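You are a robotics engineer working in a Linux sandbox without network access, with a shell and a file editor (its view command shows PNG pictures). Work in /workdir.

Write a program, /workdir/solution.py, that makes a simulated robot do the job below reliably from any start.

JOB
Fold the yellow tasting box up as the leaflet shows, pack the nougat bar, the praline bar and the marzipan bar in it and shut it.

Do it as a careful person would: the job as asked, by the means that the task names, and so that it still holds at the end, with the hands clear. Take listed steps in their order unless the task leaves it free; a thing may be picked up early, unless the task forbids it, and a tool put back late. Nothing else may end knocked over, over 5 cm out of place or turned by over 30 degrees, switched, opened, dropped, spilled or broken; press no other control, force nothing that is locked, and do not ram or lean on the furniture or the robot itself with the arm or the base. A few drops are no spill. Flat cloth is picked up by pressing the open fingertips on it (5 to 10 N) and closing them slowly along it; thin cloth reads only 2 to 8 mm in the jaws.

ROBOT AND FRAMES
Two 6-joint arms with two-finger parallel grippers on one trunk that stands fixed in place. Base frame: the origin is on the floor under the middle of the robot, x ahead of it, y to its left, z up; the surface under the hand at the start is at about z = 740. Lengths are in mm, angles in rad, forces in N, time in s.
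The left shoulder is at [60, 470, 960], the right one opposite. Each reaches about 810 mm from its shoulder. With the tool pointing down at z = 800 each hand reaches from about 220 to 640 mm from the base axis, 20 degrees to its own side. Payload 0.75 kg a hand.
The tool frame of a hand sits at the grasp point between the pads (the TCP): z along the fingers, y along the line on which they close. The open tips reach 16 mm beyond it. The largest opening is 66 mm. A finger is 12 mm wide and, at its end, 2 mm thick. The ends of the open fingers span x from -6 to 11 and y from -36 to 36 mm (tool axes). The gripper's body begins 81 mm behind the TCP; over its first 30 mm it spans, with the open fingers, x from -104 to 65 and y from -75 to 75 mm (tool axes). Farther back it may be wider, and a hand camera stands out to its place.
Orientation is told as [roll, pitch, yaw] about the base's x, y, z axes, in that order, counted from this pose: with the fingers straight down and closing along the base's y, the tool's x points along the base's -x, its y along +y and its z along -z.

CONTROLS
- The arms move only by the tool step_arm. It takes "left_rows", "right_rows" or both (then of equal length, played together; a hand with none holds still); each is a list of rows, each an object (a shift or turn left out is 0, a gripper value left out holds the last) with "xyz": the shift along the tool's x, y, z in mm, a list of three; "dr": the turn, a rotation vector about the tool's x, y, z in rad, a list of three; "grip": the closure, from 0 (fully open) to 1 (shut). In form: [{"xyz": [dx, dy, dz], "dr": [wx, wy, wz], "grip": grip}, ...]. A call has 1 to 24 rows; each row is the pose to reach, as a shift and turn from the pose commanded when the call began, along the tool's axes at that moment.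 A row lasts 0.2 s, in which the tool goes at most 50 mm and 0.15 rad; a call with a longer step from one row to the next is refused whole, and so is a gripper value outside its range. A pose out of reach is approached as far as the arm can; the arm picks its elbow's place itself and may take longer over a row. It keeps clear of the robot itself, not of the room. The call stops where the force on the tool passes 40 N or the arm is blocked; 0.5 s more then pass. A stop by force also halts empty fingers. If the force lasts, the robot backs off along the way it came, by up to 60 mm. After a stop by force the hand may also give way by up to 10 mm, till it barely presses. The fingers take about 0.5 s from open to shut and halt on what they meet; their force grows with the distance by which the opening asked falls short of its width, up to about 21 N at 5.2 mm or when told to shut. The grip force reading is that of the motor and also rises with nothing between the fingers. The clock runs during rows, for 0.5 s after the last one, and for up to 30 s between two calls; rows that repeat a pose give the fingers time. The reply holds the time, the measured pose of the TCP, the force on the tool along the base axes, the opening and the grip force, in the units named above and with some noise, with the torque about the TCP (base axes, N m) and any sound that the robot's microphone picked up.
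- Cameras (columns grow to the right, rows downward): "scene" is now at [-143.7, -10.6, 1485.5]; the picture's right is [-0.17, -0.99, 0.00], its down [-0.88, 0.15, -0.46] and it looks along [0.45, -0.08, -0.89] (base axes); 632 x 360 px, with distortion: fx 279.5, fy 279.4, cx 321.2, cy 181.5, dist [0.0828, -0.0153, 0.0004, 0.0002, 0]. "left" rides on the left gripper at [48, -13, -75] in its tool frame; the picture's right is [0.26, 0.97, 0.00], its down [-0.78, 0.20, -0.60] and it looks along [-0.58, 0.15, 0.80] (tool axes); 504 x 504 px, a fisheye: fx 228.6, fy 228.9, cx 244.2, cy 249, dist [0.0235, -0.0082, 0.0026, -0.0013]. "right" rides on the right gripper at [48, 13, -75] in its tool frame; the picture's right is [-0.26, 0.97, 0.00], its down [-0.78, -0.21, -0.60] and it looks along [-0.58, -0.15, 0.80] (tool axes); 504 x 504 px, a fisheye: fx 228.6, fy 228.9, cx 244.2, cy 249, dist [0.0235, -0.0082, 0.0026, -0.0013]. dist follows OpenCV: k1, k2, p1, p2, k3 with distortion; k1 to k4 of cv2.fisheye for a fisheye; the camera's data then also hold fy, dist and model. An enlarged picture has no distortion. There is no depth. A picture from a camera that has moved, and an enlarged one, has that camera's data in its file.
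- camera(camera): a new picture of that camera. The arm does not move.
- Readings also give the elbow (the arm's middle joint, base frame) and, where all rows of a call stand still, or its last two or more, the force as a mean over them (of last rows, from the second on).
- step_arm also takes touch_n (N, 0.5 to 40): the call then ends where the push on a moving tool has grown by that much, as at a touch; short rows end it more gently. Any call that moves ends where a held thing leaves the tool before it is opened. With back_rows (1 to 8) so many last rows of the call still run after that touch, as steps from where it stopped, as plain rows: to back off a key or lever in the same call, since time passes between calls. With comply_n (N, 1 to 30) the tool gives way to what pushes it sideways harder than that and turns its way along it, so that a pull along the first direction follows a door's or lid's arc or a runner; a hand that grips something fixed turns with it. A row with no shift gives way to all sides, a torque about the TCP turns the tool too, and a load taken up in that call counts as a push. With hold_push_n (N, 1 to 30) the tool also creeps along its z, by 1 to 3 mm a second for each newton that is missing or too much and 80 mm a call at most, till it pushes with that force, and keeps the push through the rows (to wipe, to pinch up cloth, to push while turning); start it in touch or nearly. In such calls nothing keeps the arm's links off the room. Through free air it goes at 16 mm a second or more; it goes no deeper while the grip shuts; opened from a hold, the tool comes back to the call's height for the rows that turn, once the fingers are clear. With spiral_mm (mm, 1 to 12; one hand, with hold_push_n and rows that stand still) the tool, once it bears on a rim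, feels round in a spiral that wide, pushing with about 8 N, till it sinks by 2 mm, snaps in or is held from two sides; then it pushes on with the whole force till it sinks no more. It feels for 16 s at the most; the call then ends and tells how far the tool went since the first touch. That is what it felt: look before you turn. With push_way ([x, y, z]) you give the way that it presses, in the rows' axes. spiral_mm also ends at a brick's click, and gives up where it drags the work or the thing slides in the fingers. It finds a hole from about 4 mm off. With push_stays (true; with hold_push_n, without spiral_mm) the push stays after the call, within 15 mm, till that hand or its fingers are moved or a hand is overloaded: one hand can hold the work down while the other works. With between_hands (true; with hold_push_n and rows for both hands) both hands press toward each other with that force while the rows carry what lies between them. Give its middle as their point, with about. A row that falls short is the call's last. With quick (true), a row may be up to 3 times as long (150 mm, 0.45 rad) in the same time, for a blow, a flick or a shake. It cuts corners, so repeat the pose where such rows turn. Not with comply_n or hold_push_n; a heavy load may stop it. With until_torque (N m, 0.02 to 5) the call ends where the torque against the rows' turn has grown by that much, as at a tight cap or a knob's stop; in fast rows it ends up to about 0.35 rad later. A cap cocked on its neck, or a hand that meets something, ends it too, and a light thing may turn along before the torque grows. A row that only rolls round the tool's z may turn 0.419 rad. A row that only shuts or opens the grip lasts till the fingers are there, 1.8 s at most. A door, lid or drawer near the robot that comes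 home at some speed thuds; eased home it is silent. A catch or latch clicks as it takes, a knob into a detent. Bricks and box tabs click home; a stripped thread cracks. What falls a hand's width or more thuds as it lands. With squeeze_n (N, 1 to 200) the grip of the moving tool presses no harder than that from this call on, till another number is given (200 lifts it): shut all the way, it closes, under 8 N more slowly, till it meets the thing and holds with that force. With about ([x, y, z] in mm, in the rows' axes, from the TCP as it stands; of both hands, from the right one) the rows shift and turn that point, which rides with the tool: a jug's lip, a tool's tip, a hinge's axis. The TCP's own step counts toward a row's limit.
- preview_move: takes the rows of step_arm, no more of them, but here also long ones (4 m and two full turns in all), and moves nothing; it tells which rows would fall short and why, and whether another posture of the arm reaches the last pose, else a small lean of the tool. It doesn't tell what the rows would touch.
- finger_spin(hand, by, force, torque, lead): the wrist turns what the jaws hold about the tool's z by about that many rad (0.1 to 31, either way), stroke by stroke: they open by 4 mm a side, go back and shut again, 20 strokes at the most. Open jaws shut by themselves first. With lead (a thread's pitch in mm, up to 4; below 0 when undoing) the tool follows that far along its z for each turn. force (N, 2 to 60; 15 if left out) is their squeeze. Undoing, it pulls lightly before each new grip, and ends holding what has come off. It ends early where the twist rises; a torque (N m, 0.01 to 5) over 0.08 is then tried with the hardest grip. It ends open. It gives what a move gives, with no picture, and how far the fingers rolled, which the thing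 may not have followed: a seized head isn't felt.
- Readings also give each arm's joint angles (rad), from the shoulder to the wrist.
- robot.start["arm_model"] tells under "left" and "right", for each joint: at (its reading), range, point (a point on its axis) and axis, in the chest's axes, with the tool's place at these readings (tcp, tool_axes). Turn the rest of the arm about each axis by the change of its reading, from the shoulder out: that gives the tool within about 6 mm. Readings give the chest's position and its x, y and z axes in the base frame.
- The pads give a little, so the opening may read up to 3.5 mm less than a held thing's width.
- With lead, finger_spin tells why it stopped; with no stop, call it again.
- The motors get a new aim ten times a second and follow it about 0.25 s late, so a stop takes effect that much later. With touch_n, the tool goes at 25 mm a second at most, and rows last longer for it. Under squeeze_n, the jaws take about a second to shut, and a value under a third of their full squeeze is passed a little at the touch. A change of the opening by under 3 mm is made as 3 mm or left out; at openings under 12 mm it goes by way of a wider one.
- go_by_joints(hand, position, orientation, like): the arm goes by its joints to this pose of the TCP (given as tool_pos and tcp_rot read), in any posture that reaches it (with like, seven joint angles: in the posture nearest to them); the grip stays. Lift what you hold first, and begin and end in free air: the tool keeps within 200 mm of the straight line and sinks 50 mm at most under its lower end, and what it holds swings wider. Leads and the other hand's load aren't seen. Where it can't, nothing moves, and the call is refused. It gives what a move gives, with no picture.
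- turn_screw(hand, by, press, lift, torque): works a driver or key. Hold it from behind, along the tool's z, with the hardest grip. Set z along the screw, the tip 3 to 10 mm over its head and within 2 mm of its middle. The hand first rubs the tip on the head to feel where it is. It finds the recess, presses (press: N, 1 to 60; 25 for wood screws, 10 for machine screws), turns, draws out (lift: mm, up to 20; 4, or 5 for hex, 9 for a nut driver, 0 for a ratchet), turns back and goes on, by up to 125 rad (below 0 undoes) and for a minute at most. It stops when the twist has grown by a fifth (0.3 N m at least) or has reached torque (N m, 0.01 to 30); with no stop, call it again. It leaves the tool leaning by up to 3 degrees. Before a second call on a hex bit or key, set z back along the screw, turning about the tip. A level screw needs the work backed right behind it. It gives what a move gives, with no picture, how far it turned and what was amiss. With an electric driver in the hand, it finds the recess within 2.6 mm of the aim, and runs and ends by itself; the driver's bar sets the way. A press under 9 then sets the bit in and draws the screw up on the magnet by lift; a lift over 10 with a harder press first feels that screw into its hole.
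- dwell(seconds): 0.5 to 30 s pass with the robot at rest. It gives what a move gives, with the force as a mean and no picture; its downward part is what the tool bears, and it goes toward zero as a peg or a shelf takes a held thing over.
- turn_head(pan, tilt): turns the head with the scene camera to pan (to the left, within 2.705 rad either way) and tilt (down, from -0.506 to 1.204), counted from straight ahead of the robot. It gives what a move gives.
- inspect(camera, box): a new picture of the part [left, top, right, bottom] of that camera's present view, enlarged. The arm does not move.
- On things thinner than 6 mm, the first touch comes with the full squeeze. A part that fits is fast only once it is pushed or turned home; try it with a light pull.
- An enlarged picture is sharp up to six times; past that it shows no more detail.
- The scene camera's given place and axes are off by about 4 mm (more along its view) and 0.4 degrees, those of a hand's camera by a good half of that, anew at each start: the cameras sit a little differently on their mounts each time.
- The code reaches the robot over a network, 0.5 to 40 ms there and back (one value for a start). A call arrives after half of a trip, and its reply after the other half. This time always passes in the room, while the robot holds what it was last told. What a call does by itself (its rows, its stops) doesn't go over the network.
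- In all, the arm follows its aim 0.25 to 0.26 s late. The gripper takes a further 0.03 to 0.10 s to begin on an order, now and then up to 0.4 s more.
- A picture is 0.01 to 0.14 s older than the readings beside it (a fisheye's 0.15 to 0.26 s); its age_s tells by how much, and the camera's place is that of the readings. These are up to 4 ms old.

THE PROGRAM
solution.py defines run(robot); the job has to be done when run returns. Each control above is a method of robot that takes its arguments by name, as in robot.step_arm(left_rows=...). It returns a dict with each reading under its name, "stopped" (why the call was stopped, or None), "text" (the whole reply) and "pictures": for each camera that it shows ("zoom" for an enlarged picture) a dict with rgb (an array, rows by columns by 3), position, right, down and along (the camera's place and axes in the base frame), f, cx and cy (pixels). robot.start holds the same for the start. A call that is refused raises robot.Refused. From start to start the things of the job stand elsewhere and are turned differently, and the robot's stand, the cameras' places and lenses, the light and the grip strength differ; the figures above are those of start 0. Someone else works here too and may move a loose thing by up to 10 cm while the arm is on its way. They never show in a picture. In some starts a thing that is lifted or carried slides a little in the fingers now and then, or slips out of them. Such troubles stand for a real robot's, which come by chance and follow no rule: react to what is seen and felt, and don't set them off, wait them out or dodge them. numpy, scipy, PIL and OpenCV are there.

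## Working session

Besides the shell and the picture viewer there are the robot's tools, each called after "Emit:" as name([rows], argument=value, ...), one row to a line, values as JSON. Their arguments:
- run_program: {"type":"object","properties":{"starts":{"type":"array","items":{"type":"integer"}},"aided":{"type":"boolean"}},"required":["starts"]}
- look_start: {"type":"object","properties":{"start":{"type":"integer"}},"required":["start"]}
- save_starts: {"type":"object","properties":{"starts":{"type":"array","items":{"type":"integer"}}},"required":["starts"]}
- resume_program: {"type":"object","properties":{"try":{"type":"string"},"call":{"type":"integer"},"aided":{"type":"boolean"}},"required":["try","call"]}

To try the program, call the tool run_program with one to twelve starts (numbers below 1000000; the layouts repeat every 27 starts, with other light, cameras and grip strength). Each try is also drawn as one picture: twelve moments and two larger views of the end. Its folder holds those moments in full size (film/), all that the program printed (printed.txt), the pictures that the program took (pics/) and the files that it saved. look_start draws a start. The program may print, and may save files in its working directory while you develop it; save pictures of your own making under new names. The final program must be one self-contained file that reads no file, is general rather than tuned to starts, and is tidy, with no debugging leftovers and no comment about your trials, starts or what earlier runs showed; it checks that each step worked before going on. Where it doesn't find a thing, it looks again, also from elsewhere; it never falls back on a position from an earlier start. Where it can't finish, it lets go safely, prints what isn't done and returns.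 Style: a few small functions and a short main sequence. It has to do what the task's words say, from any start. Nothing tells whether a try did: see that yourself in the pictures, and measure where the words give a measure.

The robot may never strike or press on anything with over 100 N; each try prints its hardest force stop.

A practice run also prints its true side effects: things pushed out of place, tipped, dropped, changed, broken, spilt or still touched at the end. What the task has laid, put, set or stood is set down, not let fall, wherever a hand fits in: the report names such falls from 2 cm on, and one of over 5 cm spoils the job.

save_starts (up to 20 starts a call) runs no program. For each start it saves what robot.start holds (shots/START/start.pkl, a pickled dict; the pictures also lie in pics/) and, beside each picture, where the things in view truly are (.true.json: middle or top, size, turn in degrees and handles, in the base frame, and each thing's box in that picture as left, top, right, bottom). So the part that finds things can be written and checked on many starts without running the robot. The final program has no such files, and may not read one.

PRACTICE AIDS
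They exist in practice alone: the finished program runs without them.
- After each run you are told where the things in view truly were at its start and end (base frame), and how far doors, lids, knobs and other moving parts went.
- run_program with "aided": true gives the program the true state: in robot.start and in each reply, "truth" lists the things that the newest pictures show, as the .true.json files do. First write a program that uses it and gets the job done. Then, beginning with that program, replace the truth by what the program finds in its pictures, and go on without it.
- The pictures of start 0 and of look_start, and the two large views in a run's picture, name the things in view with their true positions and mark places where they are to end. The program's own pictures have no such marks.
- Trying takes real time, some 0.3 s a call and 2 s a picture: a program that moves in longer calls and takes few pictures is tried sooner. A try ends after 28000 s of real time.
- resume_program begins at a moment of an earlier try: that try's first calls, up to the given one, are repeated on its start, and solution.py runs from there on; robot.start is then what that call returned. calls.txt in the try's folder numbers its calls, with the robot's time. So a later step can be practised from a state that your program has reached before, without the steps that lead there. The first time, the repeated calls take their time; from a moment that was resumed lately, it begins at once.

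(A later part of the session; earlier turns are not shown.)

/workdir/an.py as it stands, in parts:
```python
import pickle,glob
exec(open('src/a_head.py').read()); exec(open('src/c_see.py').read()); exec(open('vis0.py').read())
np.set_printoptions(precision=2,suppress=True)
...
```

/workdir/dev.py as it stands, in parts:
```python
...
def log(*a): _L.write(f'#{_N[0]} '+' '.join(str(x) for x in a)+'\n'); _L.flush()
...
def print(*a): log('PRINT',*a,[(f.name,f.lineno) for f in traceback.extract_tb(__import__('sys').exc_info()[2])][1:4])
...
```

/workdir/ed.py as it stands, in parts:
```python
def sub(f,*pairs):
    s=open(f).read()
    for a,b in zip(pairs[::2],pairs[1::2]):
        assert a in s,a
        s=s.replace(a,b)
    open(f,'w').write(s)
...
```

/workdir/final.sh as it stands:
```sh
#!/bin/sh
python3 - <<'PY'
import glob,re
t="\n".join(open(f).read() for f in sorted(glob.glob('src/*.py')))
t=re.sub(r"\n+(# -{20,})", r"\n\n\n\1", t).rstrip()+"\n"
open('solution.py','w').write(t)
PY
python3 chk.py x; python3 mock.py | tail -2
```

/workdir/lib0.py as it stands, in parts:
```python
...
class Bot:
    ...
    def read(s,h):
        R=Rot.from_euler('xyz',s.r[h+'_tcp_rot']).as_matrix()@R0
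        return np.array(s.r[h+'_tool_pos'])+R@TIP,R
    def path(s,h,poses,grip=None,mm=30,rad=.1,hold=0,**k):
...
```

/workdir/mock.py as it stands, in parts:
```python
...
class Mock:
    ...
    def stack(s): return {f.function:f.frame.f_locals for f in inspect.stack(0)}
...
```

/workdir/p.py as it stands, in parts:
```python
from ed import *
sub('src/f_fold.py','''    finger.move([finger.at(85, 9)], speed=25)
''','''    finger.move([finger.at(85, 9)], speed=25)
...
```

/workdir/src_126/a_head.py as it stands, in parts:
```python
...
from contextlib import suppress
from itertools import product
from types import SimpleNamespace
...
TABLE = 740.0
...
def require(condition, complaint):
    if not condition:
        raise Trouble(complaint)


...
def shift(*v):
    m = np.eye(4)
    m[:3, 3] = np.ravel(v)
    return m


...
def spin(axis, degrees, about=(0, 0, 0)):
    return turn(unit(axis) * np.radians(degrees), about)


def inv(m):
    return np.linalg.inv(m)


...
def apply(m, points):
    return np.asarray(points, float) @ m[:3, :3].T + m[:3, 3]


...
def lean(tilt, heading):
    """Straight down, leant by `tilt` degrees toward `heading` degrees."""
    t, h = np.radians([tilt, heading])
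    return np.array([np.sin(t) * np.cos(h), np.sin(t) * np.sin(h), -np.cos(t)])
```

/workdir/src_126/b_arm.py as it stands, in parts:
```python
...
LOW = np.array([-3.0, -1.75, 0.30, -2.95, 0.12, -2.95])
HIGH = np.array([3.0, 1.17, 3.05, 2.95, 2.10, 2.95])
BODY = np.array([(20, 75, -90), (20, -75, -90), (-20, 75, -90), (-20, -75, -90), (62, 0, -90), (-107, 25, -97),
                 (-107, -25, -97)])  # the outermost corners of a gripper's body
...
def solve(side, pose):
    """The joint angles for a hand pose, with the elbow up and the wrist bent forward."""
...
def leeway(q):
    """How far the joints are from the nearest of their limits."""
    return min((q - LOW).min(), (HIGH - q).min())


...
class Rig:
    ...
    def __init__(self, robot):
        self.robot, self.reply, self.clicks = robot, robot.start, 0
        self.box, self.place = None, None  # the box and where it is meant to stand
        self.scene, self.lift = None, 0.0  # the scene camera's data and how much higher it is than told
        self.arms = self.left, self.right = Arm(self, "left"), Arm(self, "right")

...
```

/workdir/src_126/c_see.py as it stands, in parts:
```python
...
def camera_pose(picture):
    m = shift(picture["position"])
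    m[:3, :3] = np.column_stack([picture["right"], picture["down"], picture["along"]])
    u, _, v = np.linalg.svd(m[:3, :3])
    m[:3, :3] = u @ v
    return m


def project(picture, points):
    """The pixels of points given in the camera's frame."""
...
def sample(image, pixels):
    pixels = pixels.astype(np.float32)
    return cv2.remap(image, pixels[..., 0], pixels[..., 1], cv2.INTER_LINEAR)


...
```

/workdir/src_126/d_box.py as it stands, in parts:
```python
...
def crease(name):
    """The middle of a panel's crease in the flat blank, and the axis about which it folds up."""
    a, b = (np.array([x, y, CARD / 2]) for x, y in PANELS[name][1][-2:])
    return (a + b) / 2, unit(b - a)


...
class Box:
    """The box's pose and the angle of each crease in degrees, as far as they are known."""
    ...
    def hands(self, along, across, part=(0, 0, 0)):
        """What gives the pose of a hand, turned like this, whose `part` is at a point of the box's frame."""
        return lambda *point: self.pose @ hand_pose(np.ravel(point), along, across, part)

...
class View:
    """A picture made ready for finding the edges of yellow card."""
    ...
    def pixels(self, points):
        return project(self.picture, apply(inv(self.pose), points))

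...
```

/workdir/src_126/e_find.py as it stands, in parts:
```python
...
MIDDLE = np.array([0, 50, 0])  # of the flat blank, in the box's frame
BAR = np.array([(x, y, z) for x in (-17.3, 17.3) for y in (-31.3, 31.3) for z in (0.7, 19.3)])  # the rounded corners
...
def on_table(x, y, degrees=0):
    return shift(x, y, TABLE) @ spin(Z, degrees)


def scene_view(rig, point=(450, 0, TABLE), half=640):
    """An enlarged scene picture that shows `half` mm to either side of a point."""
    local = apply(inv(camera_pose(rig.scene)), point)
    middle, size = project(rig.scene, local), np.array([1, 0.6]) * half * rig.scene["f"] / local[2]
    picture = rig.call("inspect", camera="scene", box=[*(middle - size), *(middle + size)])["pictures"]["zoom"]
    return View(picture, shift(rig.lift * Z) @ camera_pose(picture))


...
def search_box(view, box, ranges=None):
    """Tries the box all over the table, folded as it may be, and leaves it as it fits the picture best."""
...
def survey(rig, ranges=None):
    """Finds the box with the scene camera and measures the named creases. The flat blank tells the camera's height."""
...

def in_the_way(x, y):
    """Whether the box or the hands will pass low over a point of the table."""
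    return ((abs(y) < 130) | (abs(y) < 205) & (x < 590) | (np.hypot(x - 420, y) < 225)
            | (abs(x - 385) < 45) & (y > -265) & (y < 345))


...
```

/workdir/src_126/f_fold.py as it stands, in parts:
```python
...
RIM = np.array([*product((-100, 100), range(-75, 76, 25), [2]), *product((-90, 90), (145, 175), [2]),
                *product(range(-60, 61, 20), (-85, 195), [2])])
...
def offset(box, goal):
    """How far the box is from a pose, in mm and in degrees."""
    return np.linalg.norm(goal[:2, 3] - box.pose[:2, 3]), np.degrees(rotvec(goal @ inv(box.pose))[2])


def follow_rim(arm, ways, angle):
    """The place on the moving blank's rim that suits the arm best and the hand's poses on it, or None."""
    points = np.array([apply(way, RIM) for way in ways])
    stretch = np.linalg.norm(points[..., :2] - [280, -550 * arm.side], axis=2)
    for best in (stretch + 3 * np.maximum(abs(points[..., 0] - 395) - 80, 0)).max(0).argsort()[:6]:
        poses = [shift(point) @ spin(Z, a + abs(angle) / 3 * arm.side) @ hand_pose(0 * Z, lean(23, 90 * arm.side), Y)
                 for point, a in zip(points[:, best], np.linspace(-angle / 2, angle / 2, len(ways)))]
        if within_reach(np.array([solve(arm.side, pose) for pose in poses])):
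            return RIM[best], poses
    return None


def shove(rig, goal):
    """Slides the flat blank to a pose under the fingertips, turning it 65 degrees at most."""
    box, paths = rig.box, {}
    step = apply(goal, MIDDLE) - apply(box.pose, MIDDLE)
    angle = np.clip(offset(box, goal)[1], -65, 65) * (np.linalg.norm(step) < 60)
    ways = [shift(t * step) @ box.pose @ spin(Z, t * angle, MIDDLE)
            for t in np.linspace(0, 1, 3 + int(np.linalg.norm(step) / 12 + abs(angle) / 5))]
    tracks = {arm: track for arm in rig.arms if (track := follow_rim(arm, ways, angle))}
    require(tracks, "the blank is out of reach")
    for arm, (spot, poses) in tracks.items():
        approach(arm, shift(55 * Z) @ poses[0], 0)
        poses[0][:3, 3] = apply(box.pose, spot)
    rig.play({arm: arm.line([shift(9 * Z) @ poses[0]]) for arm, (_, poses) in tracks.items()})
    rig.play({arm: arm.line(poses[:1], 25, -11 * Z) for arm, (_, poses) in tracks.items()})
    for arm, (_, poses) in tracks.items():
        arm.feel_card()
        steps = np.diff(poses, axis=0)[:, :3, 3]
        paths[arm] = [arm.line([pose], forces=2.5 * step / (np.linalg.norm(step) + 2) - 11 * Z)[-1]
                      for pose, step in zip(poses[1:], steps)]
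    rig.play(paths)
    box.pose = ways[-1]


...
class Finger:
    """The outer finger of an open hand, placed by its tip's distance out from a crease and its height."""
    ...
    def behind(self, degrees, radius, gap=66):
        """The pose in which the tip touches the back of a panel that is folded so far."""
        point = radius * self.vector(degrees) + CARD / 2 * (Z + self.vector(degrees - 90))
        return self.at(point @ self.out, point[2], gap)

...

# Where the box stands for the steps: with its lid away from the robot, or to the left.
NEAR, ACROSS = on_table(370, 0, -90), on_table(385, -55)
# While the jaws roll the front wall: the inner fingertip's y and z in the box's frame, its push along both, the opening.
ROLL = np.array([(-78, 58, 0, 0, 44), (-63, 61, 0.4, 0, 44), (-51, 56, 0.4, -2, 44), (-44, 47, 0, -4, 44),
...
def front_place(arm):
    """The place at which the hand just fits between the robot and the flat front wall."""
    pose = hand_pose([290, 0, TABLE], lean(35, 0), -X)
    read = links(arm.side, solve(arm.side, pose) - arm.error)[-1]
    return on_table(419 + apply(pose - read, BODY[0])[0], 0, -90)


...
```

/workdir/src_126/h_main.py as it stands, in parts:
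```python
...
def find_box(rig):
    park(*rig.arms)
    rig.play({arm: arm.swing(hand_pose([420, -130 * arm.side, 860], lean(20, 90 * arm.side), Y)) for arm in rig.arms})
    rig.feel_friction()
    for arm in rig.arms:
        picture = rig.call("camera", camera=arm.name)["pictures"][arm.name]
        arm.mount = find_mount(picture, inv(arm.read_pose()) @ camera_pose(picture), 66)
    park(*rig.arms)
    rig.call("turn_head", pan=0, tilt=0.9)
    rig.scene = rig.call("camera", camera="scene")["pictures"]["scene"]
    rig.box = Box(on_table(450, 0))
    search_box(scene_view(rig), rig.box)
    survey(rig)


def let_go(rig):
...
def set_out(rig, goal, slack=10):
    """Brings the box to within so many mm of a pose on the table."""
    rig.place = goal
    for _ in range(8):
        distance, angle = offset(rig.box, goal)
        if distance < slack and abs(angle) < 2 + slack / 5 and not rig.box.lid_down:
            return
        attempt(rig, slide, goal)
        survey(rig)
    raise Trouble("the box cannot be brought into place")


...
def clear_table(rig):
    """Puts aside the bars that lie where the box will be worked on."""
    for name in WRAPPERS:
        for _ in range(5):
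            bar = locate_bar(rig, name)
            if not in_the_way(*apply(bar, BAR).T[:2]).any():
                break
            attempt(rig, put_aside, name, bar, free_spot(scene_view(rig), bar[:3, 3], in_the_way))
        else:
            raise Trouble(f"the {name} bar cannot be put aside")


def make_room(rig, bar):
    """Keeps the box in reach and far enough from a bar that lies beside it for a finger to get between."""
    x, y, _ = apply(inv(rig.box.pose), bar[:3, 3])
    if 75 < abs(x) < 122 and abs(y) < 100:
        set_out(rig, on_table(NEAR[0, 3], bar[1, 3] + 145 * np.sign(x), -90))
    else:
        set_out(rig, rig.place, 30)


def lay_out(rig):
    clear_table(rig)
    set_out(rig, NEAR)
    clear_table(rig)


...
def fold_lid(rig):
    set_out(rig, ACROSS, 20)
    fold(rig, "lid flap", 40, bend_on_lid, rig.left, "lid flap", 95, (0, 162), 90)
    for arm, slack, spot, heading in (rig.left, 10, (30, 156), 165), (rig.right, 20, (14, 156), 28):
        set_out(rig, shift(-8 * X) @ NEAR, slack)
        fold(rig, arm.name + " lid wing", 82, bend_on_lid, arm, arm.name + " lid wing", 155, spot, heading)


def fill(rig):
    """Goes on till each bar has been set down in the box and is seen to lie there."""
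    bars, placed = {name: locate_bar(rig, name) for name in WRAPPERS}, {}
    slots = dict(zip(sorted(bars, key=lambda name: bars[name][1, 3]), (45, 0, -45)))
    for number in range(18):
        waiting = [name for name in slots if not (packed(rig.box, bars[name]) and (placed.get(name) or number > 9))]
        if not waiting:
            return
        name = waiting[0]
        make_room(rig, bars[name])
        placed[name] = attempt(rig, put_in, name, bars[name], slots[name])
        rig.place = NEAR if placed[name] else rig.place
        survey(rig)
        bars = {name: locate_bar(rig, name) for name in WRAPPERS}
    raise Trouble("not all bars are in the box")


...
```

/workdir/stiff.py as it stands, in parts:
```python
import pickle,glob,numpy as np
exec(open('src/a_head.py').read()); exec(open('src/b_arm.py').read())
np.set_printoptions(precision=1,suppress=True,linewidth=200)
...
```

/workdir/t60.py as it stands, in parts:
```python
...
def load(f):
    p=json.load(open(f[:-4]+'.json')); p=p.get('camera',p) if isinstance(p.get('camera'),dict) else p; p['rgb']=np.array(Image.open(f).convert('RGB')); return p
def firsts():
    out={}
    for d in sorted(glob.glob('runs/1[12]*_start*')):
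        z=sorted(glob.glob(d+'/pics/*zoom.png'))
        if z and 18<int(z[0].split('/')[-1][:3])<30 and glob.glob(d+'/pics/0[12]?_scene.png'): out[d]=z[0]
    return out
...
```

View /workdir/tops.png

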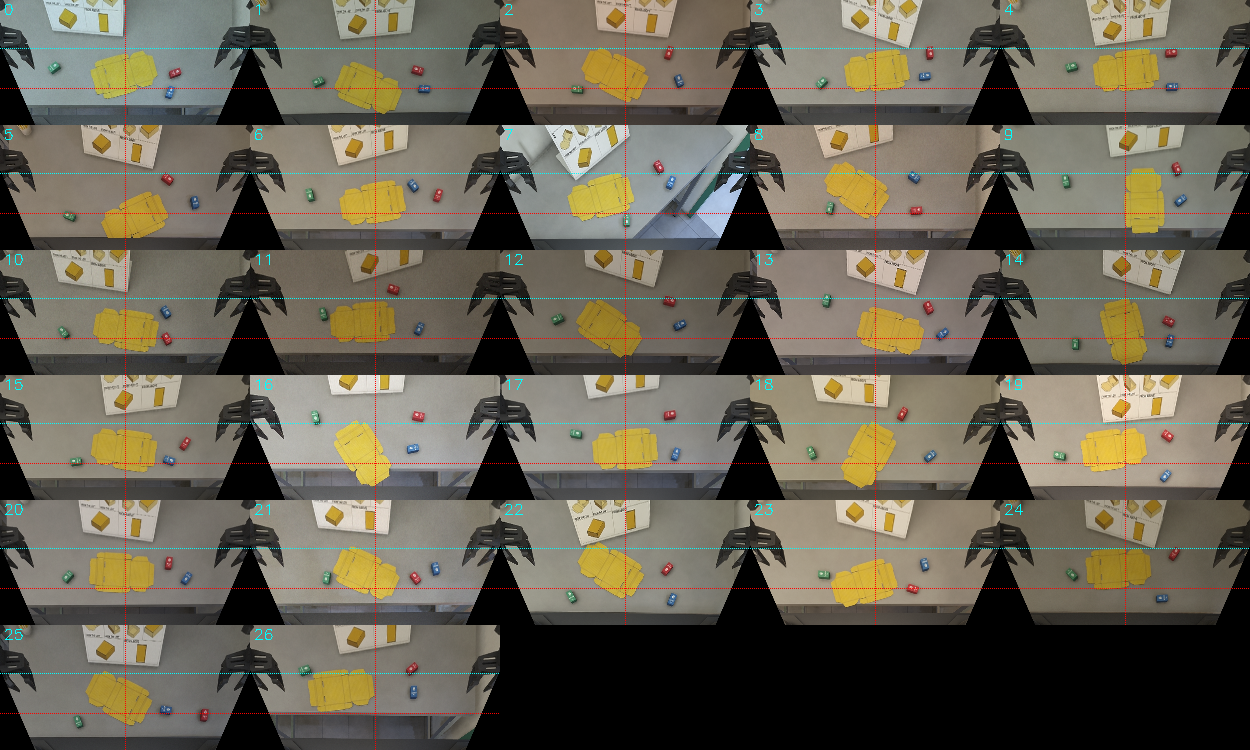

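```bash
cd /workdir && cat > t61.py <<'EOF'
from lib import *
import t60
def profile(view,slant):
    x, y, z = np.mgrid[250:480:2, -400:400:8, TABLE:TABLE + 1][..., 0]
    logs = np.log(sample(view.rgb, view.pixels(np.stack([x + slant * y, y, z], -1))) + 12)
    return x[2:-2,0], np.abs(np.median(logs[4:] - logs[:-4], 1)).max(1)
R={}
for d,f in t60.firsts().items():
    P=load(f[:-4]); v=View(P,camera_pose(P)); k=int(d.split('start')[1])
    ps=np.array([profile(v,s)[1] for s in np.arange(-0.6,0.61,0.02)]); x=profile(v,0)[0]; p=ps.max(0)
    i=np.nonzero(p>0.07)[0]; e=x[i[-1]] if len(i) else 250
    R.setdefault(k%27,[]).append(f"{e:.0f}({p[(x>e-12)&(x<=e)].max() if len(i) else 0:.2f}/{p[x>e+8].max():.2f})")
for k in sorted(R): print(k,*R[k])
EOF
python3 t61.py; sed -n 120,200p dev.py | cut -c1-220; cat mock.py | cut -c1-200 | head -60
```

```text
0 354(0.08/0.05) 352(0.09/0.04) 282(0.44/0.04) 276(0.47/0.05)
1 250(0.00/0.04) 250(0.00/0.03) 250(0.00/0.04) 250(0.00/0.03)
2 282(0.36/0.03) 278(0.47/0.02) 280(0.33/0.04) 280(0.52/0.03)
3 278(0.52/0.04) 280(0.28/0.04) 282(0.50/0.04) 284(0.53/0.04)
4 250(0.00/0.03) 250(0.00/0.02) 250(0.00/0.02) 250(0.00/0.02)
5 250(0.00/0.02) 250(0.00/0.02) 250(0.00/0.02) 250(0.00/0.02)
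6 282(0.45/0.03) 290(0.52/0.02) 276(0.54/0.02) 282(0.57/0.04)
7 250(0.00/0.03) 250(0.00/0.04) 250(0.00/0.03) 250(0.00/0.03)
8 288(0.48/0.01) 286(0.52/0.02)
9 286(0.38/0.01) 284(0.28/0.01) 290(0.51/0.03)
10 282(0.51/0.05) 322(0.10/0.03) 312(0.08/0.04)
11 282(0.23/0.03) 290(0.57/0.03)
12 278(0.48/0.01) 288(0.43/0.02) 288(0.38/0.02)
13 288(0.51/0.04) 284(0.56/0.04) 286(0.37/0.05)
14 250(0.00/0.02) 250(0.00/0.03)
15 290(0.53/0.06)
16 332(0.32/0.02) 346(0.31/0.01)
17 336(0.27/0.03) 342(0.37/0.02)
18 282(0.54/0.01) 276(0.37/0.02)
19 250(0.00/0.02) 250(0.00/0.02)
20 274(0.53/0.03) 280(0.51/0.02)
21 280(0.52/0.05) 290(0.37/0.04)
22 250(0.00/0.02) 250(0.00/0.02)
23 284(0.45/0.05) 286(0.52/0.04)
24 250(0.00/0.02) 250(0.00/0.02)
25 250(0.00/0.02) 250(0.00/0.02)
26 382(0.21/0.03)
def print(*a): log('PRINT',*a,[(f.name,f.lineno) for f in traceback.extract_tb(__import__('sys').exc_info()[2])][1:4])
_locate=locate_bar
def locate_bar(rig,name):
    b=_locate(rig,name)
    if name=='nougat' or hasattr(rig,'verbose'): log(' bar',name,b[:2,3].round(),tbars(rig) if hasattr(rig,'truth') else '')
    return b
def peek(rig,tag=''):
    rig.call('camera',camera='scene'); log('  peek',tag,diff(rig))
def steps(rig,a,b):
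    for i in range(a,b): STEPS[i](rig); mark(rig,f'after {i} {STEPS[i].__name__}')
def where_from(robot,*cands):
    """cands: (run, call); picks the one whose time matches"""
    t=robot.start.get('time_s') or float(re.search(r'time_s: ([\d.]+)',robot.start['text'])[1])
    def gap(c):
        return abs(pickle.load(open(f'/workdir/runs/{c[0]}/state.pkl','rb'))[c[1]][2]['time_s']-t)
    return resume(robot,*min(cands,key=gap))

def tip(arm,part=(0,0,0)): return str(apply(inv(arm.rig.box.pose)@arm.pose(),part).round().astype(int).tolist()).replace(' ','')
_hold=hold
def hold(arm,*a,**k): _hold(arm,*a,**k); log('  held',a[:2],tip(arm))
def ftip(f):
    p=apply(inv(f.box.pose)@f.arm.pose(),f.part(f.arm.gap()))-f.origin; q=apply(inv(f.box.pose)@f.arm.aim(),f.part(f.arm.opening))-f.origin
    return f'({p@f.out:.0f},{p[2]:.0f}) aim ({q@f.out:.0f},{q[2]:.0f})'
VERB=[0]
_fm=Finger.move
def _fmove(self,*a,**k):
    _fm(self,*a,**k)
    if VERB[0]: log('   f',ftip(self))
Finger.move=_fmove

def _boxes(g):
    b=[((-20,-75,-126),(20,75,-90)),((20,-30,-125),(65,30,-85)),((-107,-25,-130),(-20,25,-97)),((-122,-25,-172),(-20,25,-130)),((-30,-35,-240),(30,35,-126))]
    for w,t,z0,z1 in (9,6,-20,0),(17,15,-45,-20),(26,24,-90,-45):
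        b+=[((-w,g/2,z0),(w,g/2+t,z1)),((-w,-g/2-t,z0),(w,-g/2,z1))]
    return np.array(b,float)
_G=np.mgrid[0:1:5j,0:1:7j,0:1:3j].reshape(3,-1).T
def clearance(a,ga,b,gb):
    best=(999,'')
    for (p,gp),(q,gq),fl in ((a,ga),(b,gb),1),((b,gb),(a,ga),-1):
        A,B=_boxes(gp),_boxes(gq); P=apply(inv(q)@p,A[:,None,0]+_G*(A[:,None,1]-A[:,None,0]))
        d=np.maximum(B[:,0]-P[:,:,None],P[:,:,None]-B[:,1]); d=(np.linalg.norm(np.maximum(d,0),axis=-1)+np.minimum(d.max(-1),0)).min(1)
        i,j=np.unravel_index(d.argmin(),d.shape); N=['rail','cam','dummy','dummy2','wrist']+['finger']*6
        best=min(best,(int(d.min()),'-'.join([N[i],N[j]][::fl])))
    return best
_play=Rig.play; _near=[(999,'')]
def _p(self,paths,*a,**k):
    for i in range(0,max(len(p) for p in paths.values())+1,2):
        v=[]
        for arm in self.arms:
            q,_,g=paths[arm][min(i,len(paths[arm])-1)] if arm in paths else (arm.goal,0,arm.opening)
            v+=[links(arm.side,q+arm.error)[-1],g]
        if np.linalg.norm(v[0][:3,3]-v[2][:3,3])<320: _near[0]=min(_near[0],(*clearance(*v),_N[0]))
    _play(self,paths,*a,**k)
Rig.play=_p
def lidstate(rig,tag=''):
    rig.call('camera',camera='scene'); T=rig.truth; T=T['things'] if isinstance(T,dict) else T
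    A={t['name'].replace('yellow tasting box','').strip():t for t in T}; b=Box(np.eye(4))
    for k in('back wall','lid','lid flap'): b.angles[k]=_last[k+'_']=A[k]['now'] if k in A else _last.get(k+'_',90)
    e=apply(b.frames()['lid flap'],242*Y); M=inv(rig.box.pose); f=lambda a,p:apply(M@a.pose(),p)[1:].round().astype(int).tolist()
    log(tag,'BW,lid,flap',[round(b.angles[k]) if k in A else None for k in('back wall','lid','lid flap')],'E',e[1:].round().tolist(),'box',A['']['centre'][:2] if '' in A else '',A['']['tilt'] if '' in A else '','up',f(ri
_play2=Rig.play; WATCH=[0]
def _pl(rig,*a,**k):
    _play2(rig,*a,**k)
    if WATCH[0] and 'shut_lid' in [f.name for f in traceback.extract_stack()] and rig.left.aim()[2,3]<820: lidstate(rig,'   w')
Rig.play=_pl
"""kinematic smoke test of solution.py: python3 mock.py [start]"""
import sys,os,pickle,copy,inspect,json,types
os.makedirs('/tmp/mock',exist_ok=True); src=open('/workdir/solution.py').read(); os.chdir('/tmp/mock')
exec(compile(src,'solution.py','exec'))
k=sys.argv[1] if len(sys.argv)>1 else '2'
RES=dict(shut_lid=lambda l:{'lid':95,'back wall':87},fold_side=lambda l:{l['name']:82},pry_front=lambda l:{'wall top':20},start_back=lambda l:{'back wall':18},bend_on_lid=lambda l:{l['name']:l['top']*
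POSES=[]
class Mock:
    class Refused(Exception): pass
    def __init__(s):
        s.start=pickle.load(open(f'/workdir/shots/{k}/start.pkl','rb')); s.r={a:b for a,b in s.start.items() if a!='pictures'}; s.r['text']=''
        s.cmd={}; s.mount={}; s.held=None; s.thick={}
        for n in 'left','right':
            s.cmd[n]=s.tcp(n); s.mount[n]=inv(s.cmd[n])@camera_pose(s.start['pictures'][n]); sd=1 if n=='right' else -1
            s.cmd[n]=links(sd,solve(sd,s.cmd[n]@shift(TIP))+FRICTION.mean(0))[-1]@shift(-TIP)
        T=json.load(open(f'/workdir/shots/{k}/pics/000_scene.true.json')); T=T['things'] if isinstance(T,dict) else T
        s.bars={'nougat':on_table(412,-315,-68),'praline':on_table(576,-235,72),'marzipan':on_table(358,284,-5)}
        for t in T:
            if t['name']=='yellow tasting box': s.box=Box(on_table(*t['centre'][:2],t['yaw']))
            if t['name'].endswith('bar'): s.bars[t['name'].split()[0]]=on_table(*t['centre'][:2],t['yaw'])
        s.scene=dict(s.start['pictures']['scene'],position=np.array([-130.8,0,1498.9]),right=-Y,down=np.array([-.7843,0,-.6204]),along=np.array([.6204,0,-.7843]))
    def tcp(s,n):
        m=shift(s.r[n+'_tool_pos']); m[:3,:3]=Rotation.from_euler('xyz',s.r[n+'_tcp_rot']).as_matrix()*[-1,1,-1]; return m
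    def stack(s): return {f.function:f.frame.f_locals for f in inspect.stack(0)}
    def go(s,n,m):
        s.cmd[n]=m; sd=1 if n=='right' else -1; m=links(sd,solve(sd,m@shift(TIP))-FRICTION.mean(0))[-1]; st=s.stack()
        if 'play' in st: a=getattr(st['play']['self'],n); m=links(sd,a.goal)[-1]
        m=m@shift(-TIP); s.r[n+'_tool_pos']=m[:3,3].tolist(); s.r[n+'_tcp_rot']=Rotation.from_matrix(m[:3,:3]*[-1,1,-1]).as_euler('xyz').tolist()
    def step_arm(s,**kw):
        st=s.stack(); json.dumps(kw)
        for n in 'left','right':
            if n+'_rows' in kw:
                rows=kw[n+'_rows']; assert len(rows)<=24; POSES.extend((n,st['attempt']['action'].__name__ if 'attempt' in st else '',s.cmd[n]@shift(r['xyz'])@turn(r['dr'])@shift(TIP),r['grip']) for r
                if g>1: s.thick[n]=None
                elif s.thick.get(n) is None:
                    s.thick[n]=0 if 'approach' in st else next((v for f,v in dict(fold_ear=3,bend_inner_wall=3,roll_front=8,take_box=9,pick=35).items() if f in st),0)
                    if 'pick' in st: s.held=n,st['pick']['name'],inv(s.tcp(n))@s.bars[st['pick']['name']]
                s.r[n+'_finger_gap']=g if g>1 else s.thick[n]
                if s.held and s.held[0]==n:
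                    s.bars[s.held[1]]=s.tcp(n)@s.held[2]
                    if g>1: s.held=None
        s.r['time_s']+=.5+.2*len(rows)
        for f in RES:
            if f in st: s.later=RES[f](st[f])
        if 'rig' in st.get('attempt',{}): s.rig=st['attempt']['rig']
        return dict(s.r,pictures={},text='heard: click, click' if 'lock_front' in st and 'press' in st and 'hold' not in st else '')
    def go_by_joints(s,hand,position,orientation,like):
        m=shift(position); m[:3,:3]=Rotation.from_euler('xyz',orientation).as_matrix()*[-1,1,-1]; s.go(hand,m); return s.dwell()
    def dwell(s,**k): return dict(s.r,pictures={})
    turn_head=dwell
    def render(s,P):
        if getattr(s,'rig',None):
            s.box=copy.deepcopy(s.rig.box); s.rig=None
            for n in 'left side','right side':
                if 50<s.box.angles[n]<80: s.box.angles[n]=80
            if 'survey' in s.stack(): s.box.angles.update(s.__dict__.pop('later',{}))
        im=np.full(P['rgb'].shape,140,np.uint8); V=inv(camera_pose(P)); polys=[]
        for fr,(_,o) in zip(s.box.frames().values(),PANELS.values()):
            c=np.column_stack([o,np.full(len(o),1.5)]); p=apply(V@fr,np.linspace(c,np.roll(c,-1,0),8,endpoint=False,axis=1).reshape(-1,3))
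            cv2.fillPoly(im,[np.int32(project(P,p)*16)],(190,160,30),cv2.LINE_8,4)
```

```bash
cd /workdir && cat > /tmp/edit1.py <<'EOF'
import sys; sys.path.insert(0,'/workdir')
from ed import *
sub('src/b_arm.py','''        self.box, self.place = None, None  # the box and where it is meant to stand
''','''        self.box, self.place = None, None  # the box and where it is meant to stand
        self.edge = None  # how far ahead the table begins
''')
sub('src/e_find.py','''def in_the_way(x, y):
    """Whether the box or the hands will pass low over a point of the table."""
    return ((abs(y) < 130) | (abs(y) < 205) & (x < 590) | (np.hypot(x - 420, y) < 225)
            | (abs(x - 385) < 45) & (y > -265) & (y < 345))
''','''def near_edge(view):
    """How far ahead the table begins: at the farthest sharp line that runs right across."""
    x, y, z = np.mgrid[250:480:2, -400:400:8, TABLE:TABLE + 1][..., 0]
    edge = x.min()
    for slant in np.arange(-0.6, 0.61, 0.02):
        logs = np.log(sample(view.rgb, view.pixels(np.stack([x + slant * y, y, z], -1))) + 12)
        sharp = np.abs(np.median(logs[4:] - logs[:-4], 1)).max(1) > 0.13
        edge = x[:-4, 0][sharp].max(initial=edge)
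    return edge


def setback(rig, most=60):
    """How far beyond the arms' easiest reach the box has to stand, to be safe from the table's edge."""
    return np.clip(rig.edge - 325, 0, most)


def lengthwise(rig, most=60):
    """The box's place for the steps in which its lid lies away from the robot."""
    return on_table(370 + setback(rig, most), 0, -90)


def crosswise(rig):
    """The box's place for the steps in which its lid lies to the left."""
    return on_table(385 + setback(rig), -55 - setback(rig) / 2)


def in_the_way(rig, x, y):
    """Whether the box or the hands will pass low over a point of the table."""
    x, across = x - setback(rig), y - crosswise(rig)[1, 3]
    return ((abs(y) < 130) | (abs(y) < 205) & (x < 590) | (np.hypot(x - 420, y) < 225)
            | (abs(x - 385) < 45) & (across > -210) & (across < 400))
''')
sub('src/f_fold.py','''    """The place on the moving blank's rim that suits the arm best and the hand's poses on it, or None."""
    points = np.array([apply(way, RIM) for way in ways])
    stretch = np.linalg.norm(points[..., :2] - [280, -550 * arm.side], axis=2)
    for best in (stretch + 3 * np.maximum(abs(points[..., 0] - 395) - 80, 0)).max(0).argsort()[:6]:
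''','''    """The place on the moving blank's rim that suits the arm best and the hand's poses on it, or None.

    The place has to stay over the table, or the blank would tip.
    """
    points = np.array([apply(way, RIM) for way in ways])
    stretch = np.linalg.norm(points[..., :2] - [280, -550 * arm.side], axis=2)
    order = (stretch + 3 * np.maximum(abs(points[..., 0] - 395) - 80, 0)).max(0).argsort()
    for best in order[points[:, order, 0].min(0) > arm.rig.edge + 25][:6]:
''')
sub('src/f_fold.py','''# Where the box stands for the steps: with its lid away from the robot, or to the left.
NEAR, ACROSS = on_table(370, 0, -90), on_table(385, -55)
''','')
sub('src/f_fold.py','''    """The place at which the hand just fits between the robot and the flat front wall."""''','''    """The nearest place at which the hand fits between the robot and the flat front wall, with its crease on the table."""''')
sub('src/f_fold.py','''on_table(419 + apply(pose - read, BODY[0])[0], 0, -90)''','''on_table(max(419 + apply(pose - read, BODY[0])[0], arm.rig.edge + 78), 0, -90)''')
sub('src/h_main.py','''    search_box(scene_view(rig), rig.box)
    survey(rig)
''','''    search_box(scene_view(rig), rig.box)
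    survey(rig)
    rig.edge = near_edge(scene_view(rig))
''')
sub('src/h_main.py','''in_the_way(*apply(bar, BAR).T[:2])''','''in_the_way(rig, *apply(bar, BAR).T[:2])''')
sub('src/h_main.py','''bar[:3, 3], in_the_way))''','''bar[:3, 3], partial(in_the_way, rig)))''')
sub('src/h_main.py','''on_table(NEAR[0, 3], bar[1, 3] + 145 * np.sign(x), -90)''','''shift(0, bar[1, 3] + 145 * np.sign(x), 0) @ lengthwise(rig)''')
sub('src/h_main.py','''set_out(rig, NEAR)''','''set_out(rig, lengthwise(rig))''')
sub('src/h_main.py','''shift(-8 * X) @ NEAR''','''shift(-8 * X) @ lengthwise(rig, 30)''')
sub('src/h_main.py','''rig.place = NEAR if''','''rig.place = lengthwise(rig) if''')
t=open('src/h_main.py').read().replace('ACROSS','crosswise(rig)'); open('src/h_main.py','w').write(t)
sub('src/a_head.py','from itertools','from functools import partial\nfrom itertools')
EOF
python3 /tmp/edit1.py; grep -n "NEAR\|ACROSS" src/*.py; ./final.sh; sed -n 60,90p mock.py | cut -c1-260
```

```text
src/c_see.py:28:    return cv2.remap(image, pixels[..., 0], pixels[..., 1], cv2.INTER_LINEAR)
unused {'run'}
The box is folded, packed and shut.
            cv2.fillPoly(im,[np.int32(project(P,p)*16)],(190,160,30),cv2.LINE_8,4)
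        pts,tn,ins,pn=s.box.visible_edges(P['position'])
        for a,t,i in zip(pts,tn,ins): cv2.line(im,*[tuple(int(v*16) for v in project(P,apply(V,a+(a-i)*.8+e*t))) for e in(-2,2)],(140,130,120),1,cv2.LINE_8,4)
        for n,b in s.bars.items(): cv2.fillPoly(im,[cv2.convexHull(np.int32(project(P,apply(V@b,BAR))*16))],(150*np.exp(1.2*np.array(WRAPPERS[n]))).tolist(),cv2.LINE_8,4)
        return dict(P,rgb=im)
    def camera(s,camera):
        P=s.scene
        if camera!='scene': 
            if 'hand_view' not in s.stack():
                m=s.tcp(camera)@s.mount[camera]; return dict(text='',pictures={camera:dict(s.start['pictures'][camera],position=m[:3,3],right=m[:3,0],down=m[:3,1],along=m[:3,2])})
            m=s.tcp(camera)@(shift(TIP)@s.stack()['hand_view']['arm'].mount); P=dict(s.start['pictures'][camera],position=m[:3,3],right=m[:3,0],down=m[:3,1],along=m[:3,2])
        return dict(text='',pictures={camera:s.render(P)})
    def inspect(s,camera,box):
        z=632/(box[2]-box[0]); P={a:b for a,b in s.scene.items() if a not in('dist','fy','model')}
        return dict(text='',pictures={'zoom':s.render(dict(P,f=P['f']*z,cx=(P['cx']-box[0])*z,cy=(P['cy']-(box[1]+box[3])/2)*z+180))})
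R=Mock()
if 'steps' in globals():
    def experiment(robot): VERB[0]=1; FAILS[0]=7; steps(Rig(robot),0,len(STEPS))
run(R); pickle.dump(POSES,open('/workdir/poses.pkl','wb'))
if 'steps' in globals(): os.system("grep -E 'EXC|PRINT' log.txt | cut -c1-300 | head; grep MARK log.txt | tail -1")
```

```bash
cd /workdir && python3 - <<'EOF'
t=open('mock.py').read()
if 'EDGE' not in t:
    t=t.replace("V=inv(camera_pose(P)); polys=[]\n","V=inv(camera_pose(P)); polys=[]\n        if P.get('model')!='fisheye': E=float(os.environ.get('EDGE',230)); cv2.fillPoly(im,[np.int32(project(P,apply(V,[(E,-700,740),(E,700,740),(100,700,740),(100,-700,740)]))*16)],(100,100,105),cv2.LINE_8,4)\n")
    open('mock.py','w').write(t)
EOF
cat > t62.py <<'EOF'
from lib import *
R={}
for n,a,m,g in pickle.load(open('poses.pkl','rb')):
    q=solve(1 if n=='right' else -1,m); R.setdefault(a+':'+n[0],[]).append((q[2],leeway(q)))
print(' '.join(f"{k}={np.min(v,0)[0]:.2f}/{np.min(v,0)[1]:.2f}" for k,v in R.items()))
EOF
for e in 230 340 380; do echo EDGE $e; EDGE=$e python3 mock.py | tail -6; python3 t62.py; done
```

```text
EDGE 230
The box is folded, packed and shut.
:l=1.27/0.42 :r=1.40/0.46 put_aside:l=2.05/0.35 put_aside:r=2.13/0.76 slide:l=0.96/0.14 slide:r=1.00/0.14 fold_side:l=1.49/0.37 fold_side:r=1.22/0.38 fold_ear:r=1.14/0.30 fold_ear:l=1.12/0.29 raise_front:l=1.27/0.25 raise_front:r=1.20/0.31 bend_inner_wall:l=1.29/0.25 bend_inner_wall:r=1.22/0.17 lock_front:l=1.30/0.25 lock_front:r=1.40/0.41 press_front:r=1.96/0.44 press_front:l=2.12/0.76 raise_back:r=1.26/0.23 raise_back:l=1.69/0.50 bend_on_lid:l=0.99/0.09 bend_on_lid:r=0.90/0.05 put_in:r=0.91/0.19 put_in:l=1.18/0.32 shut_lid:r=1.75/0.45 shut_lid:l=1.28/0.33
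EDGE 340
slide: the blank is out of reach
slide: the blank is out of reach
slide: the blank is out of reach
slide: the blank is out of reach
slide: the blank is out of reach
Stopped: the box cannot be brought into place. Not done: lay out, fold sides, fold ears, fold front, fold back, fold lid, fill, shut.
:l=1.27/0.42 :r=1.40/0.46 put_aside:l=1.99/0.50 put_aside:r=2.13/0.76 slide:l=1.75/0.46 slide:r=1.39/0.33
EDGE 380
slide: the blank is out of reach
slide: the blank is out of reach
slide: the blank is out of reach
slide: the blank is out of reach
slide: the blank is out of reach
Stopped: the box cannot be brought into place. Not done: lay out, fold sides, fold ears, fold front, fold back, fold lid, fill, shut.
:l=1.27/0.42 :r=1.40/0.46 put_aside:r=1.81/0.57 put_aside:l=2.13/0.76 slide:l=1.60/0.44 slide:r=1.39/0.33
```

```bash
cd /workdir && cat > t63.py <<'EOF'
from lib import *
def plan(edge,x,y,yaw,verbose=True):
    rig=SimpleNamespace(edge=edge); arms=[SimpleNamespace(side=s,rig=rig) for s in(-1,1)]
    box=Box(on_table(x,y,yaw)); goal=lengthwise(rig); out=[]
    for i in range(8):
        d,a=offset(box,goal)
        if d<5 and abs(a)<2: break
        step = apply(goal, MIDDLE) - apply(box.pose, MIDDLE)
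        angle = np.clip(offset(box, goal)[1], -MAX, MAX) * (np.linalg.norm(step) < 60)
        ways = [shift(t * step) @ box.pose @ spin(Z, t * angle, MIDDLE) for t in np.linspace(0, 1, 3 + int(np.linalg.norm(step) / 12 + abs(angle) / 5))]
        tr=[follow_rim(arm,ways,angle) for arm in arms]
        out.append(f"{angle:.0f}:"+''.join('LR'[i] if t else '-' for i,t in enumerate(tr))); box.pose=ways[-1]
    return ' '.join(out)
for MAX in 65,40:
  for edge in 250,285,338,378:
    print('MAX',MAX,'edge',edge)
    for yaw in -172,4,62,105,123: print('   ',yaw,plan(edge,450+50*(edge>350),90,yaw))
EOF
python3 t63.py
```

```text
MAX 65 edge 250
    -172 65:LR 17:LR
    4 -0:LR -65:LR -29:LR
    62 -0:LR -65:LR -65:LR -22:LR
    105 0:LR 65:LR 65:LR 35:LR
    123 0:LR 65:LR 65:LR 17:LR
MAX 65 edge 285
    -172 65:LR 17:LR
    4 -0:LR -65:LR -29:LR
    62 -0:LR -65:LR -65:LR -22:LR
    105 0:LR 65:LR 65:LR 35:LR
    123 0:LR 65:LR 65:LR 17:LR
MAX 65 edge 338
    -172 65:-- 17:LR
    4 -0:LR -65:-- -29:LR
    62 -0:LR -65:-- -65:-- -22:LR
    105 0:LR 65:-- 65:-- 35:LR
    123 0:LR 65:-- 65:-- 17:LR
MAX 65 edge 378
    -172 65:-R 17:LR
    4 -0:LR -65:-- -29:LR
    62 -0:LR -65:-- -65:-- -22:LR
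    105 0:LR 65:-- 65:-- 35:LR
    123 0:LR 65:-- 65:-- 17:LR
MAX 40 edge 250
    -172 40:LR 40:LR 2:LR
    4 -0:LR -40:LR -40:LR -14:LR
    62 -0:LR -40:LR -40:LR -40:LR -32:LR
    105 0:LR 40:LR 40:LR 40:LR 40:LR 5:LR
    123 0:LR 40:LR 40:LR 40:LR 27:LR
MAX 40 edge 285
    -172 40:LR 40:LR 2:LR
    4 -0:LR -40:LR -40:LR -14:LR
    62 -0:LR -40:LR -40:LR -40:LR -32:LR
    105 0:LR 40:LR 40:LR 40:LR 40:LR 5:LR
    123 0:LR 40:LR 40:LR 40:LR 27:LR
MAX 40 edge 338
    -172 40:LR 40:LR 2:LR
    4 -0:LR -40:LR -40:LR -14:LR
    62 -0:LR -40:LR -40:LR -40:LR -32:LR
    105 0:LR 40:LR 40:LR 40:LR 40:LR 5:LR
    123 0:LR 40:LR 40:LR 40:LR 27:LR
MAX 40 edge 378
    -172 40:-R 40:LR 2:LR
    4 -0:LR -40:LR -40:LR -14:LR
    62 -0:LR -40:LR -40:LR -40:L- -32:LR
    105 0:LR 40:LR 40:LR 40:L- 40:LR 5:LR
    123 0:LR 40:LR 40:LR 40:L- 27:LR
```

```bash
cd /workdir && cat > /tmp/edit2.py <<'EOF'
import sys; sys.path.insert(0,'/workdir')
from ed import *
sub('src/f_fold.py','''def shove(rig, goal):
    """Slides the flat blank to a pose under the fingertips, turning it 65 degrees at most."""
    box, paths = rig.box, {}
    step = apply(goal, MIDDLE) - apply(box.pose, MIDDLE)
    angle = np.clip(offset(box, goal)[1], -65, 65) * (np.linalg.norm(step) < 60)
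    ways = [shift(t * step) @ box.pose @ spin(Z, t * angle, MIDDLE)
            for t in np.linspace(0, 1, 3 + int(np.linalg.norm(step) / 12 + abs(angle) / 5))]
    tracks = {arm: track for arm in rig.arms if (track := follow_rim(arm, ways, angle))}
    require(tracks, "the blank is out of reach")
''','''def plan_shove(rig, goal):
    """How far toward a pose both hands can follow the blank, or else one, and their tracks on it."""
    box = rig.box
    step = apply(goal, MIDDLE) - apply(box.pose, MIDDLE)
    angle = np.clip(offset(box, goal)[1], -65, 65) * (np.linalg.norm(step) < 60)
    for share in 1, 0.75, 0.6, 0.45:
        ways = [shift(t * step) @ box.pose @ spin(Z, t * angle, MIDDLE)
                for t in np.linspace(0, share, 3 + int(share * (np.linalg.norm(step) / 12 + abs(angle) / 5)))]
        tracks = {arm: track for arm in rig.arms if (track := follow_rim(arm, ways, share * angle))}
        if len(tracks) == 2:
            break
    require(tracks, "the blank is out of reach")
    return ways[-1], tracks


def shove(rig, goal):
    """Slides the flat blank toward a pose under the fingertips."""
    box, paths = rig.box, {}
    reached, tracks = plan_shove(rig, goal)
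''')
sub('src/f_fold.py','''    box.pose = ways[-1]
''','''    box.pose = reached
''')
sub('src/h_main.py','''    for _ in range(8):
        distance''','''    for _ in range(12):
        distance''')
EOF
python3 /tmp/edit2.py; ./final.sh; for e in 340 380 400; do echo EDGE $e; EDGE=$e python3 mock.py | tail -6; python3 t62.py; done
```

```text
unused {'run'}
The box is folded, packed and shut.
EDGE 340
The box is folded, packed and shut.
:l=1.27/0.42 :r=1.40/0.46 put_aside:l=1.99/0.50 put_aside:r=2.13/0.76 slide:l=1.04/0.18 slide:r=1.02/0.27 fold_side:l=1.43/0.34 fold_side:r=1.15/0.35 fold_ear:r=1.05/0.26 fold_ear:l=1.01/0.24 raise_front:l=1.26/0.25 raise_front:r=1.19/0.31 bend_inner_wall:l=1.28/0.24 bend_inner_wall:r=1.21/0.17 lock_front:l=1.30/0.24 lock_front:r=1.39/0.41 press_front:r=1.91/0.42 press_front:l=2.11/0.76 raise_back:r=1.22/0.21 raise_back:l=1.60/0.51 bend_on_lid:l=0.87/0.04 bend_on_lid:r=0.86/0.03 put_in:r=0.82/0.16 put_in:l=1.09/0.28 shut_lid:r=1.72/0.43 shut_lid:l=1.16/0.29
EDGE 380
Stopped: not all bars are in the box. Not done: fill, shut.
:l=1.27/0.42 :r=1.40/0.46 put_aside:r=1.81/0.57 put_aside:l=2.13/0.76 slide:l=1.04/0.17 slide:r=0.95/0.14 fold_side:l=1.26/0.26 fold_side:r=0.97/0.27 fold_ear:r=0.81/0.14 fold_ear:l=0.77/0.12 raise_front:l=1.08/0.15 raise_front:r=1.08/0.25 bend_inner_wall:l=1.08/0.15 bend_inner_wall:r=1.00/0.15 lock_front:l=1.10/0.15 lock_front:r=1.25/0.34 press_front:r=1.78/0.37 press_front:l=2.13/0.76 raise_back:r=1.11/0.16 raise_back:l=1.38/0.44 bend_on_lid:l=0.78/-0.01 bend_on_lid:r=0.77/-0.01 put_in:r=0.78/0.13 put_in:l=1.96/0.43
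EDGE 400
Stopped: not all bars are in the box. Not done: fill, shut.
:l=1.27/0.42 :r=1.40/0.46 put_aside:r=1.73/0.57 put_aside:l=2.13/0.76 slide:l=0.81/0.06 slide:r=0.90/0.12 fold_side:l=1.24/0.24 fold_side:r=0.93/0.26 fold_ear:r=0.78/0.13 fold_ear:l=0.73/0.11 raise_front:l=0.95/0.09 raise_front:r=1.01/0.22 bend_inner_wall:l=0.95/0.09 bend_inner_wall:r=0.86/0.09 lock_front:l=0.97/0.09 lock_front:r=1.16/0.30 press_front:r=1.78/0.37 press_front:l=2.13/0.76 raise_back:r=1.09/0.16 raise_back:l=1.34/0.42 bend_on_lid:l=0.78/-0.00 bend_on_lid:r=0.76/-0.02 put_in:r=0.75/0.12 put_in:l=1.94/0.43
```

```bash
cd /workdir && cat > t64.py <<'EOF'
from lib import *
def test(place,side,name,top,spot,heading):
    box=Box(place); arm=SimpleNamespace(rig=SimpleNamespace(box=box),side=side); f=Finger(arm,name)
    at = box.hands(lean(33, heading), lean(90, heading) * (1 if heading > 135 else -1))
    H=[at(apply(spin(X, a, crease("back wall")[0]), [*spot, 2])) for a in np.linspace(70,0,8)]
    F=[f.at(84,55),f.at(80,13),f.at(12,5),f.at(18,14,24)]+[f.behind(a,22,24) for a in (55,100,top)]+[f.at(-5,27,24),f.at(12,44,24),f.at(40,62,24)]
    o=''
    for s,P in (-side,H),(side,F):
        q=np.array([solve(s,p) for p in P]); l=np.minimum(q-LOW,HIGH-q).min(0); o+=f" {q[:,2].min():.2f}/{l.min():.2f}(j{l.argmin()})"
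    return o
for dx,dy in (0,0),(15,0),(15,15),(30,30),(45,45),(55,45),(55,55),(60,60):
    print(dx,dy,'| L wing hold,bend',test(on_table(362+dx,-dy,-90),-1,'left lid wing',155,(30,156),165),'| R wing',test(on_table(362+dx,dy,-90),1,'right lid wing',155,(14,156),28),'| flap',test(on_table(385+dx,-55-dy*.5),-1,'lid flap',95,(0,162),90),test(on_table(385+dx,-55-dy*.7),-1,'lid flap',95,(0,162),90))
EOF
python3 t64.py
```

```text
0 0 | L wing hold,bend  1.13/0.19(j1) 1.19/0.18(j1) | R wing  1.01/0.13(j1) 1.19/0.18(j1) | flap  0.96/0.11(j1) 2.02/0.57(j1)  0.96/0.11(j1) 2.02/0.57(j1)
15 0 | L wing hold,bend  1.04/0.14(j1) 1.09/0.14(j1) | R wing  0.91/0.08(j1) 1.09/0.14(j1) | flap  0.88/0.07(j1) 1.97/0.55(j1)  0.88/0.07(j1) 1.97/0.55(j1)
15 15 | L wing hold,bend  1.10/0.18(j1) 1.04/0.11(j1) | R wing  1.00/0.13(j1) 1.04/0.11(j1) | flap  0.94/0.10(j1) 1.95/0.54(j1)  0.96/0.11(j1) 1.95/0.54(j1)
30 30 | L wing hold,bend  1.07/0.16(j1) 0.85/0.02(j1) | R wing  0.98/0.12(j1) 0.85/0.02(j1) | flap  0.91/0.08(j1) 1.88/0.51(j1)  0.95/0.10(j1) 1.87/0.51(j1)
45 45 | L wing hold,bend  1.03/0.14(j1) 0.59/-0.10(j1) | R wing  0.96/0.11(j1) 0.59/-0.10(j1) | flap  0.87/0.06(j1) 1.81/0.48(j1)  0.94/0.10(j1) 1.79/0.47(j1)
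55 45 | L wing hold,bend  0.96/0.11(j1) 0.39/-0.20(j1) | R wing  0.89/0.07(j1) 0.39/-0.20(j1) | flap  0.80/0.03(j1) 1.76/0.46(j1)  0.87/0.07(j1) 1.75/0.46(j1)
55 55 | L wing hold,bend  1.00/0.13(j1) 0.23/-0.28(j1) | R wing  0.94/0.10(j1) 0.23/-0.28(j1) | flap  0.84/0.05(j1) 1.75/0.46(j1)  0.92/0.09(j1) 1.73/0.45(j1)
60 60 | L wing hold,bend  0.99/0.12(j1) 0.23/-0.27(j1) | R wing  0.93/0.09(j1) 0.23/-0.27(j1) | flap  0.83/0.04(j1) 1.73/0.45(j1)  0.92/0.09(j1) 1.70/0.44(j1)
```

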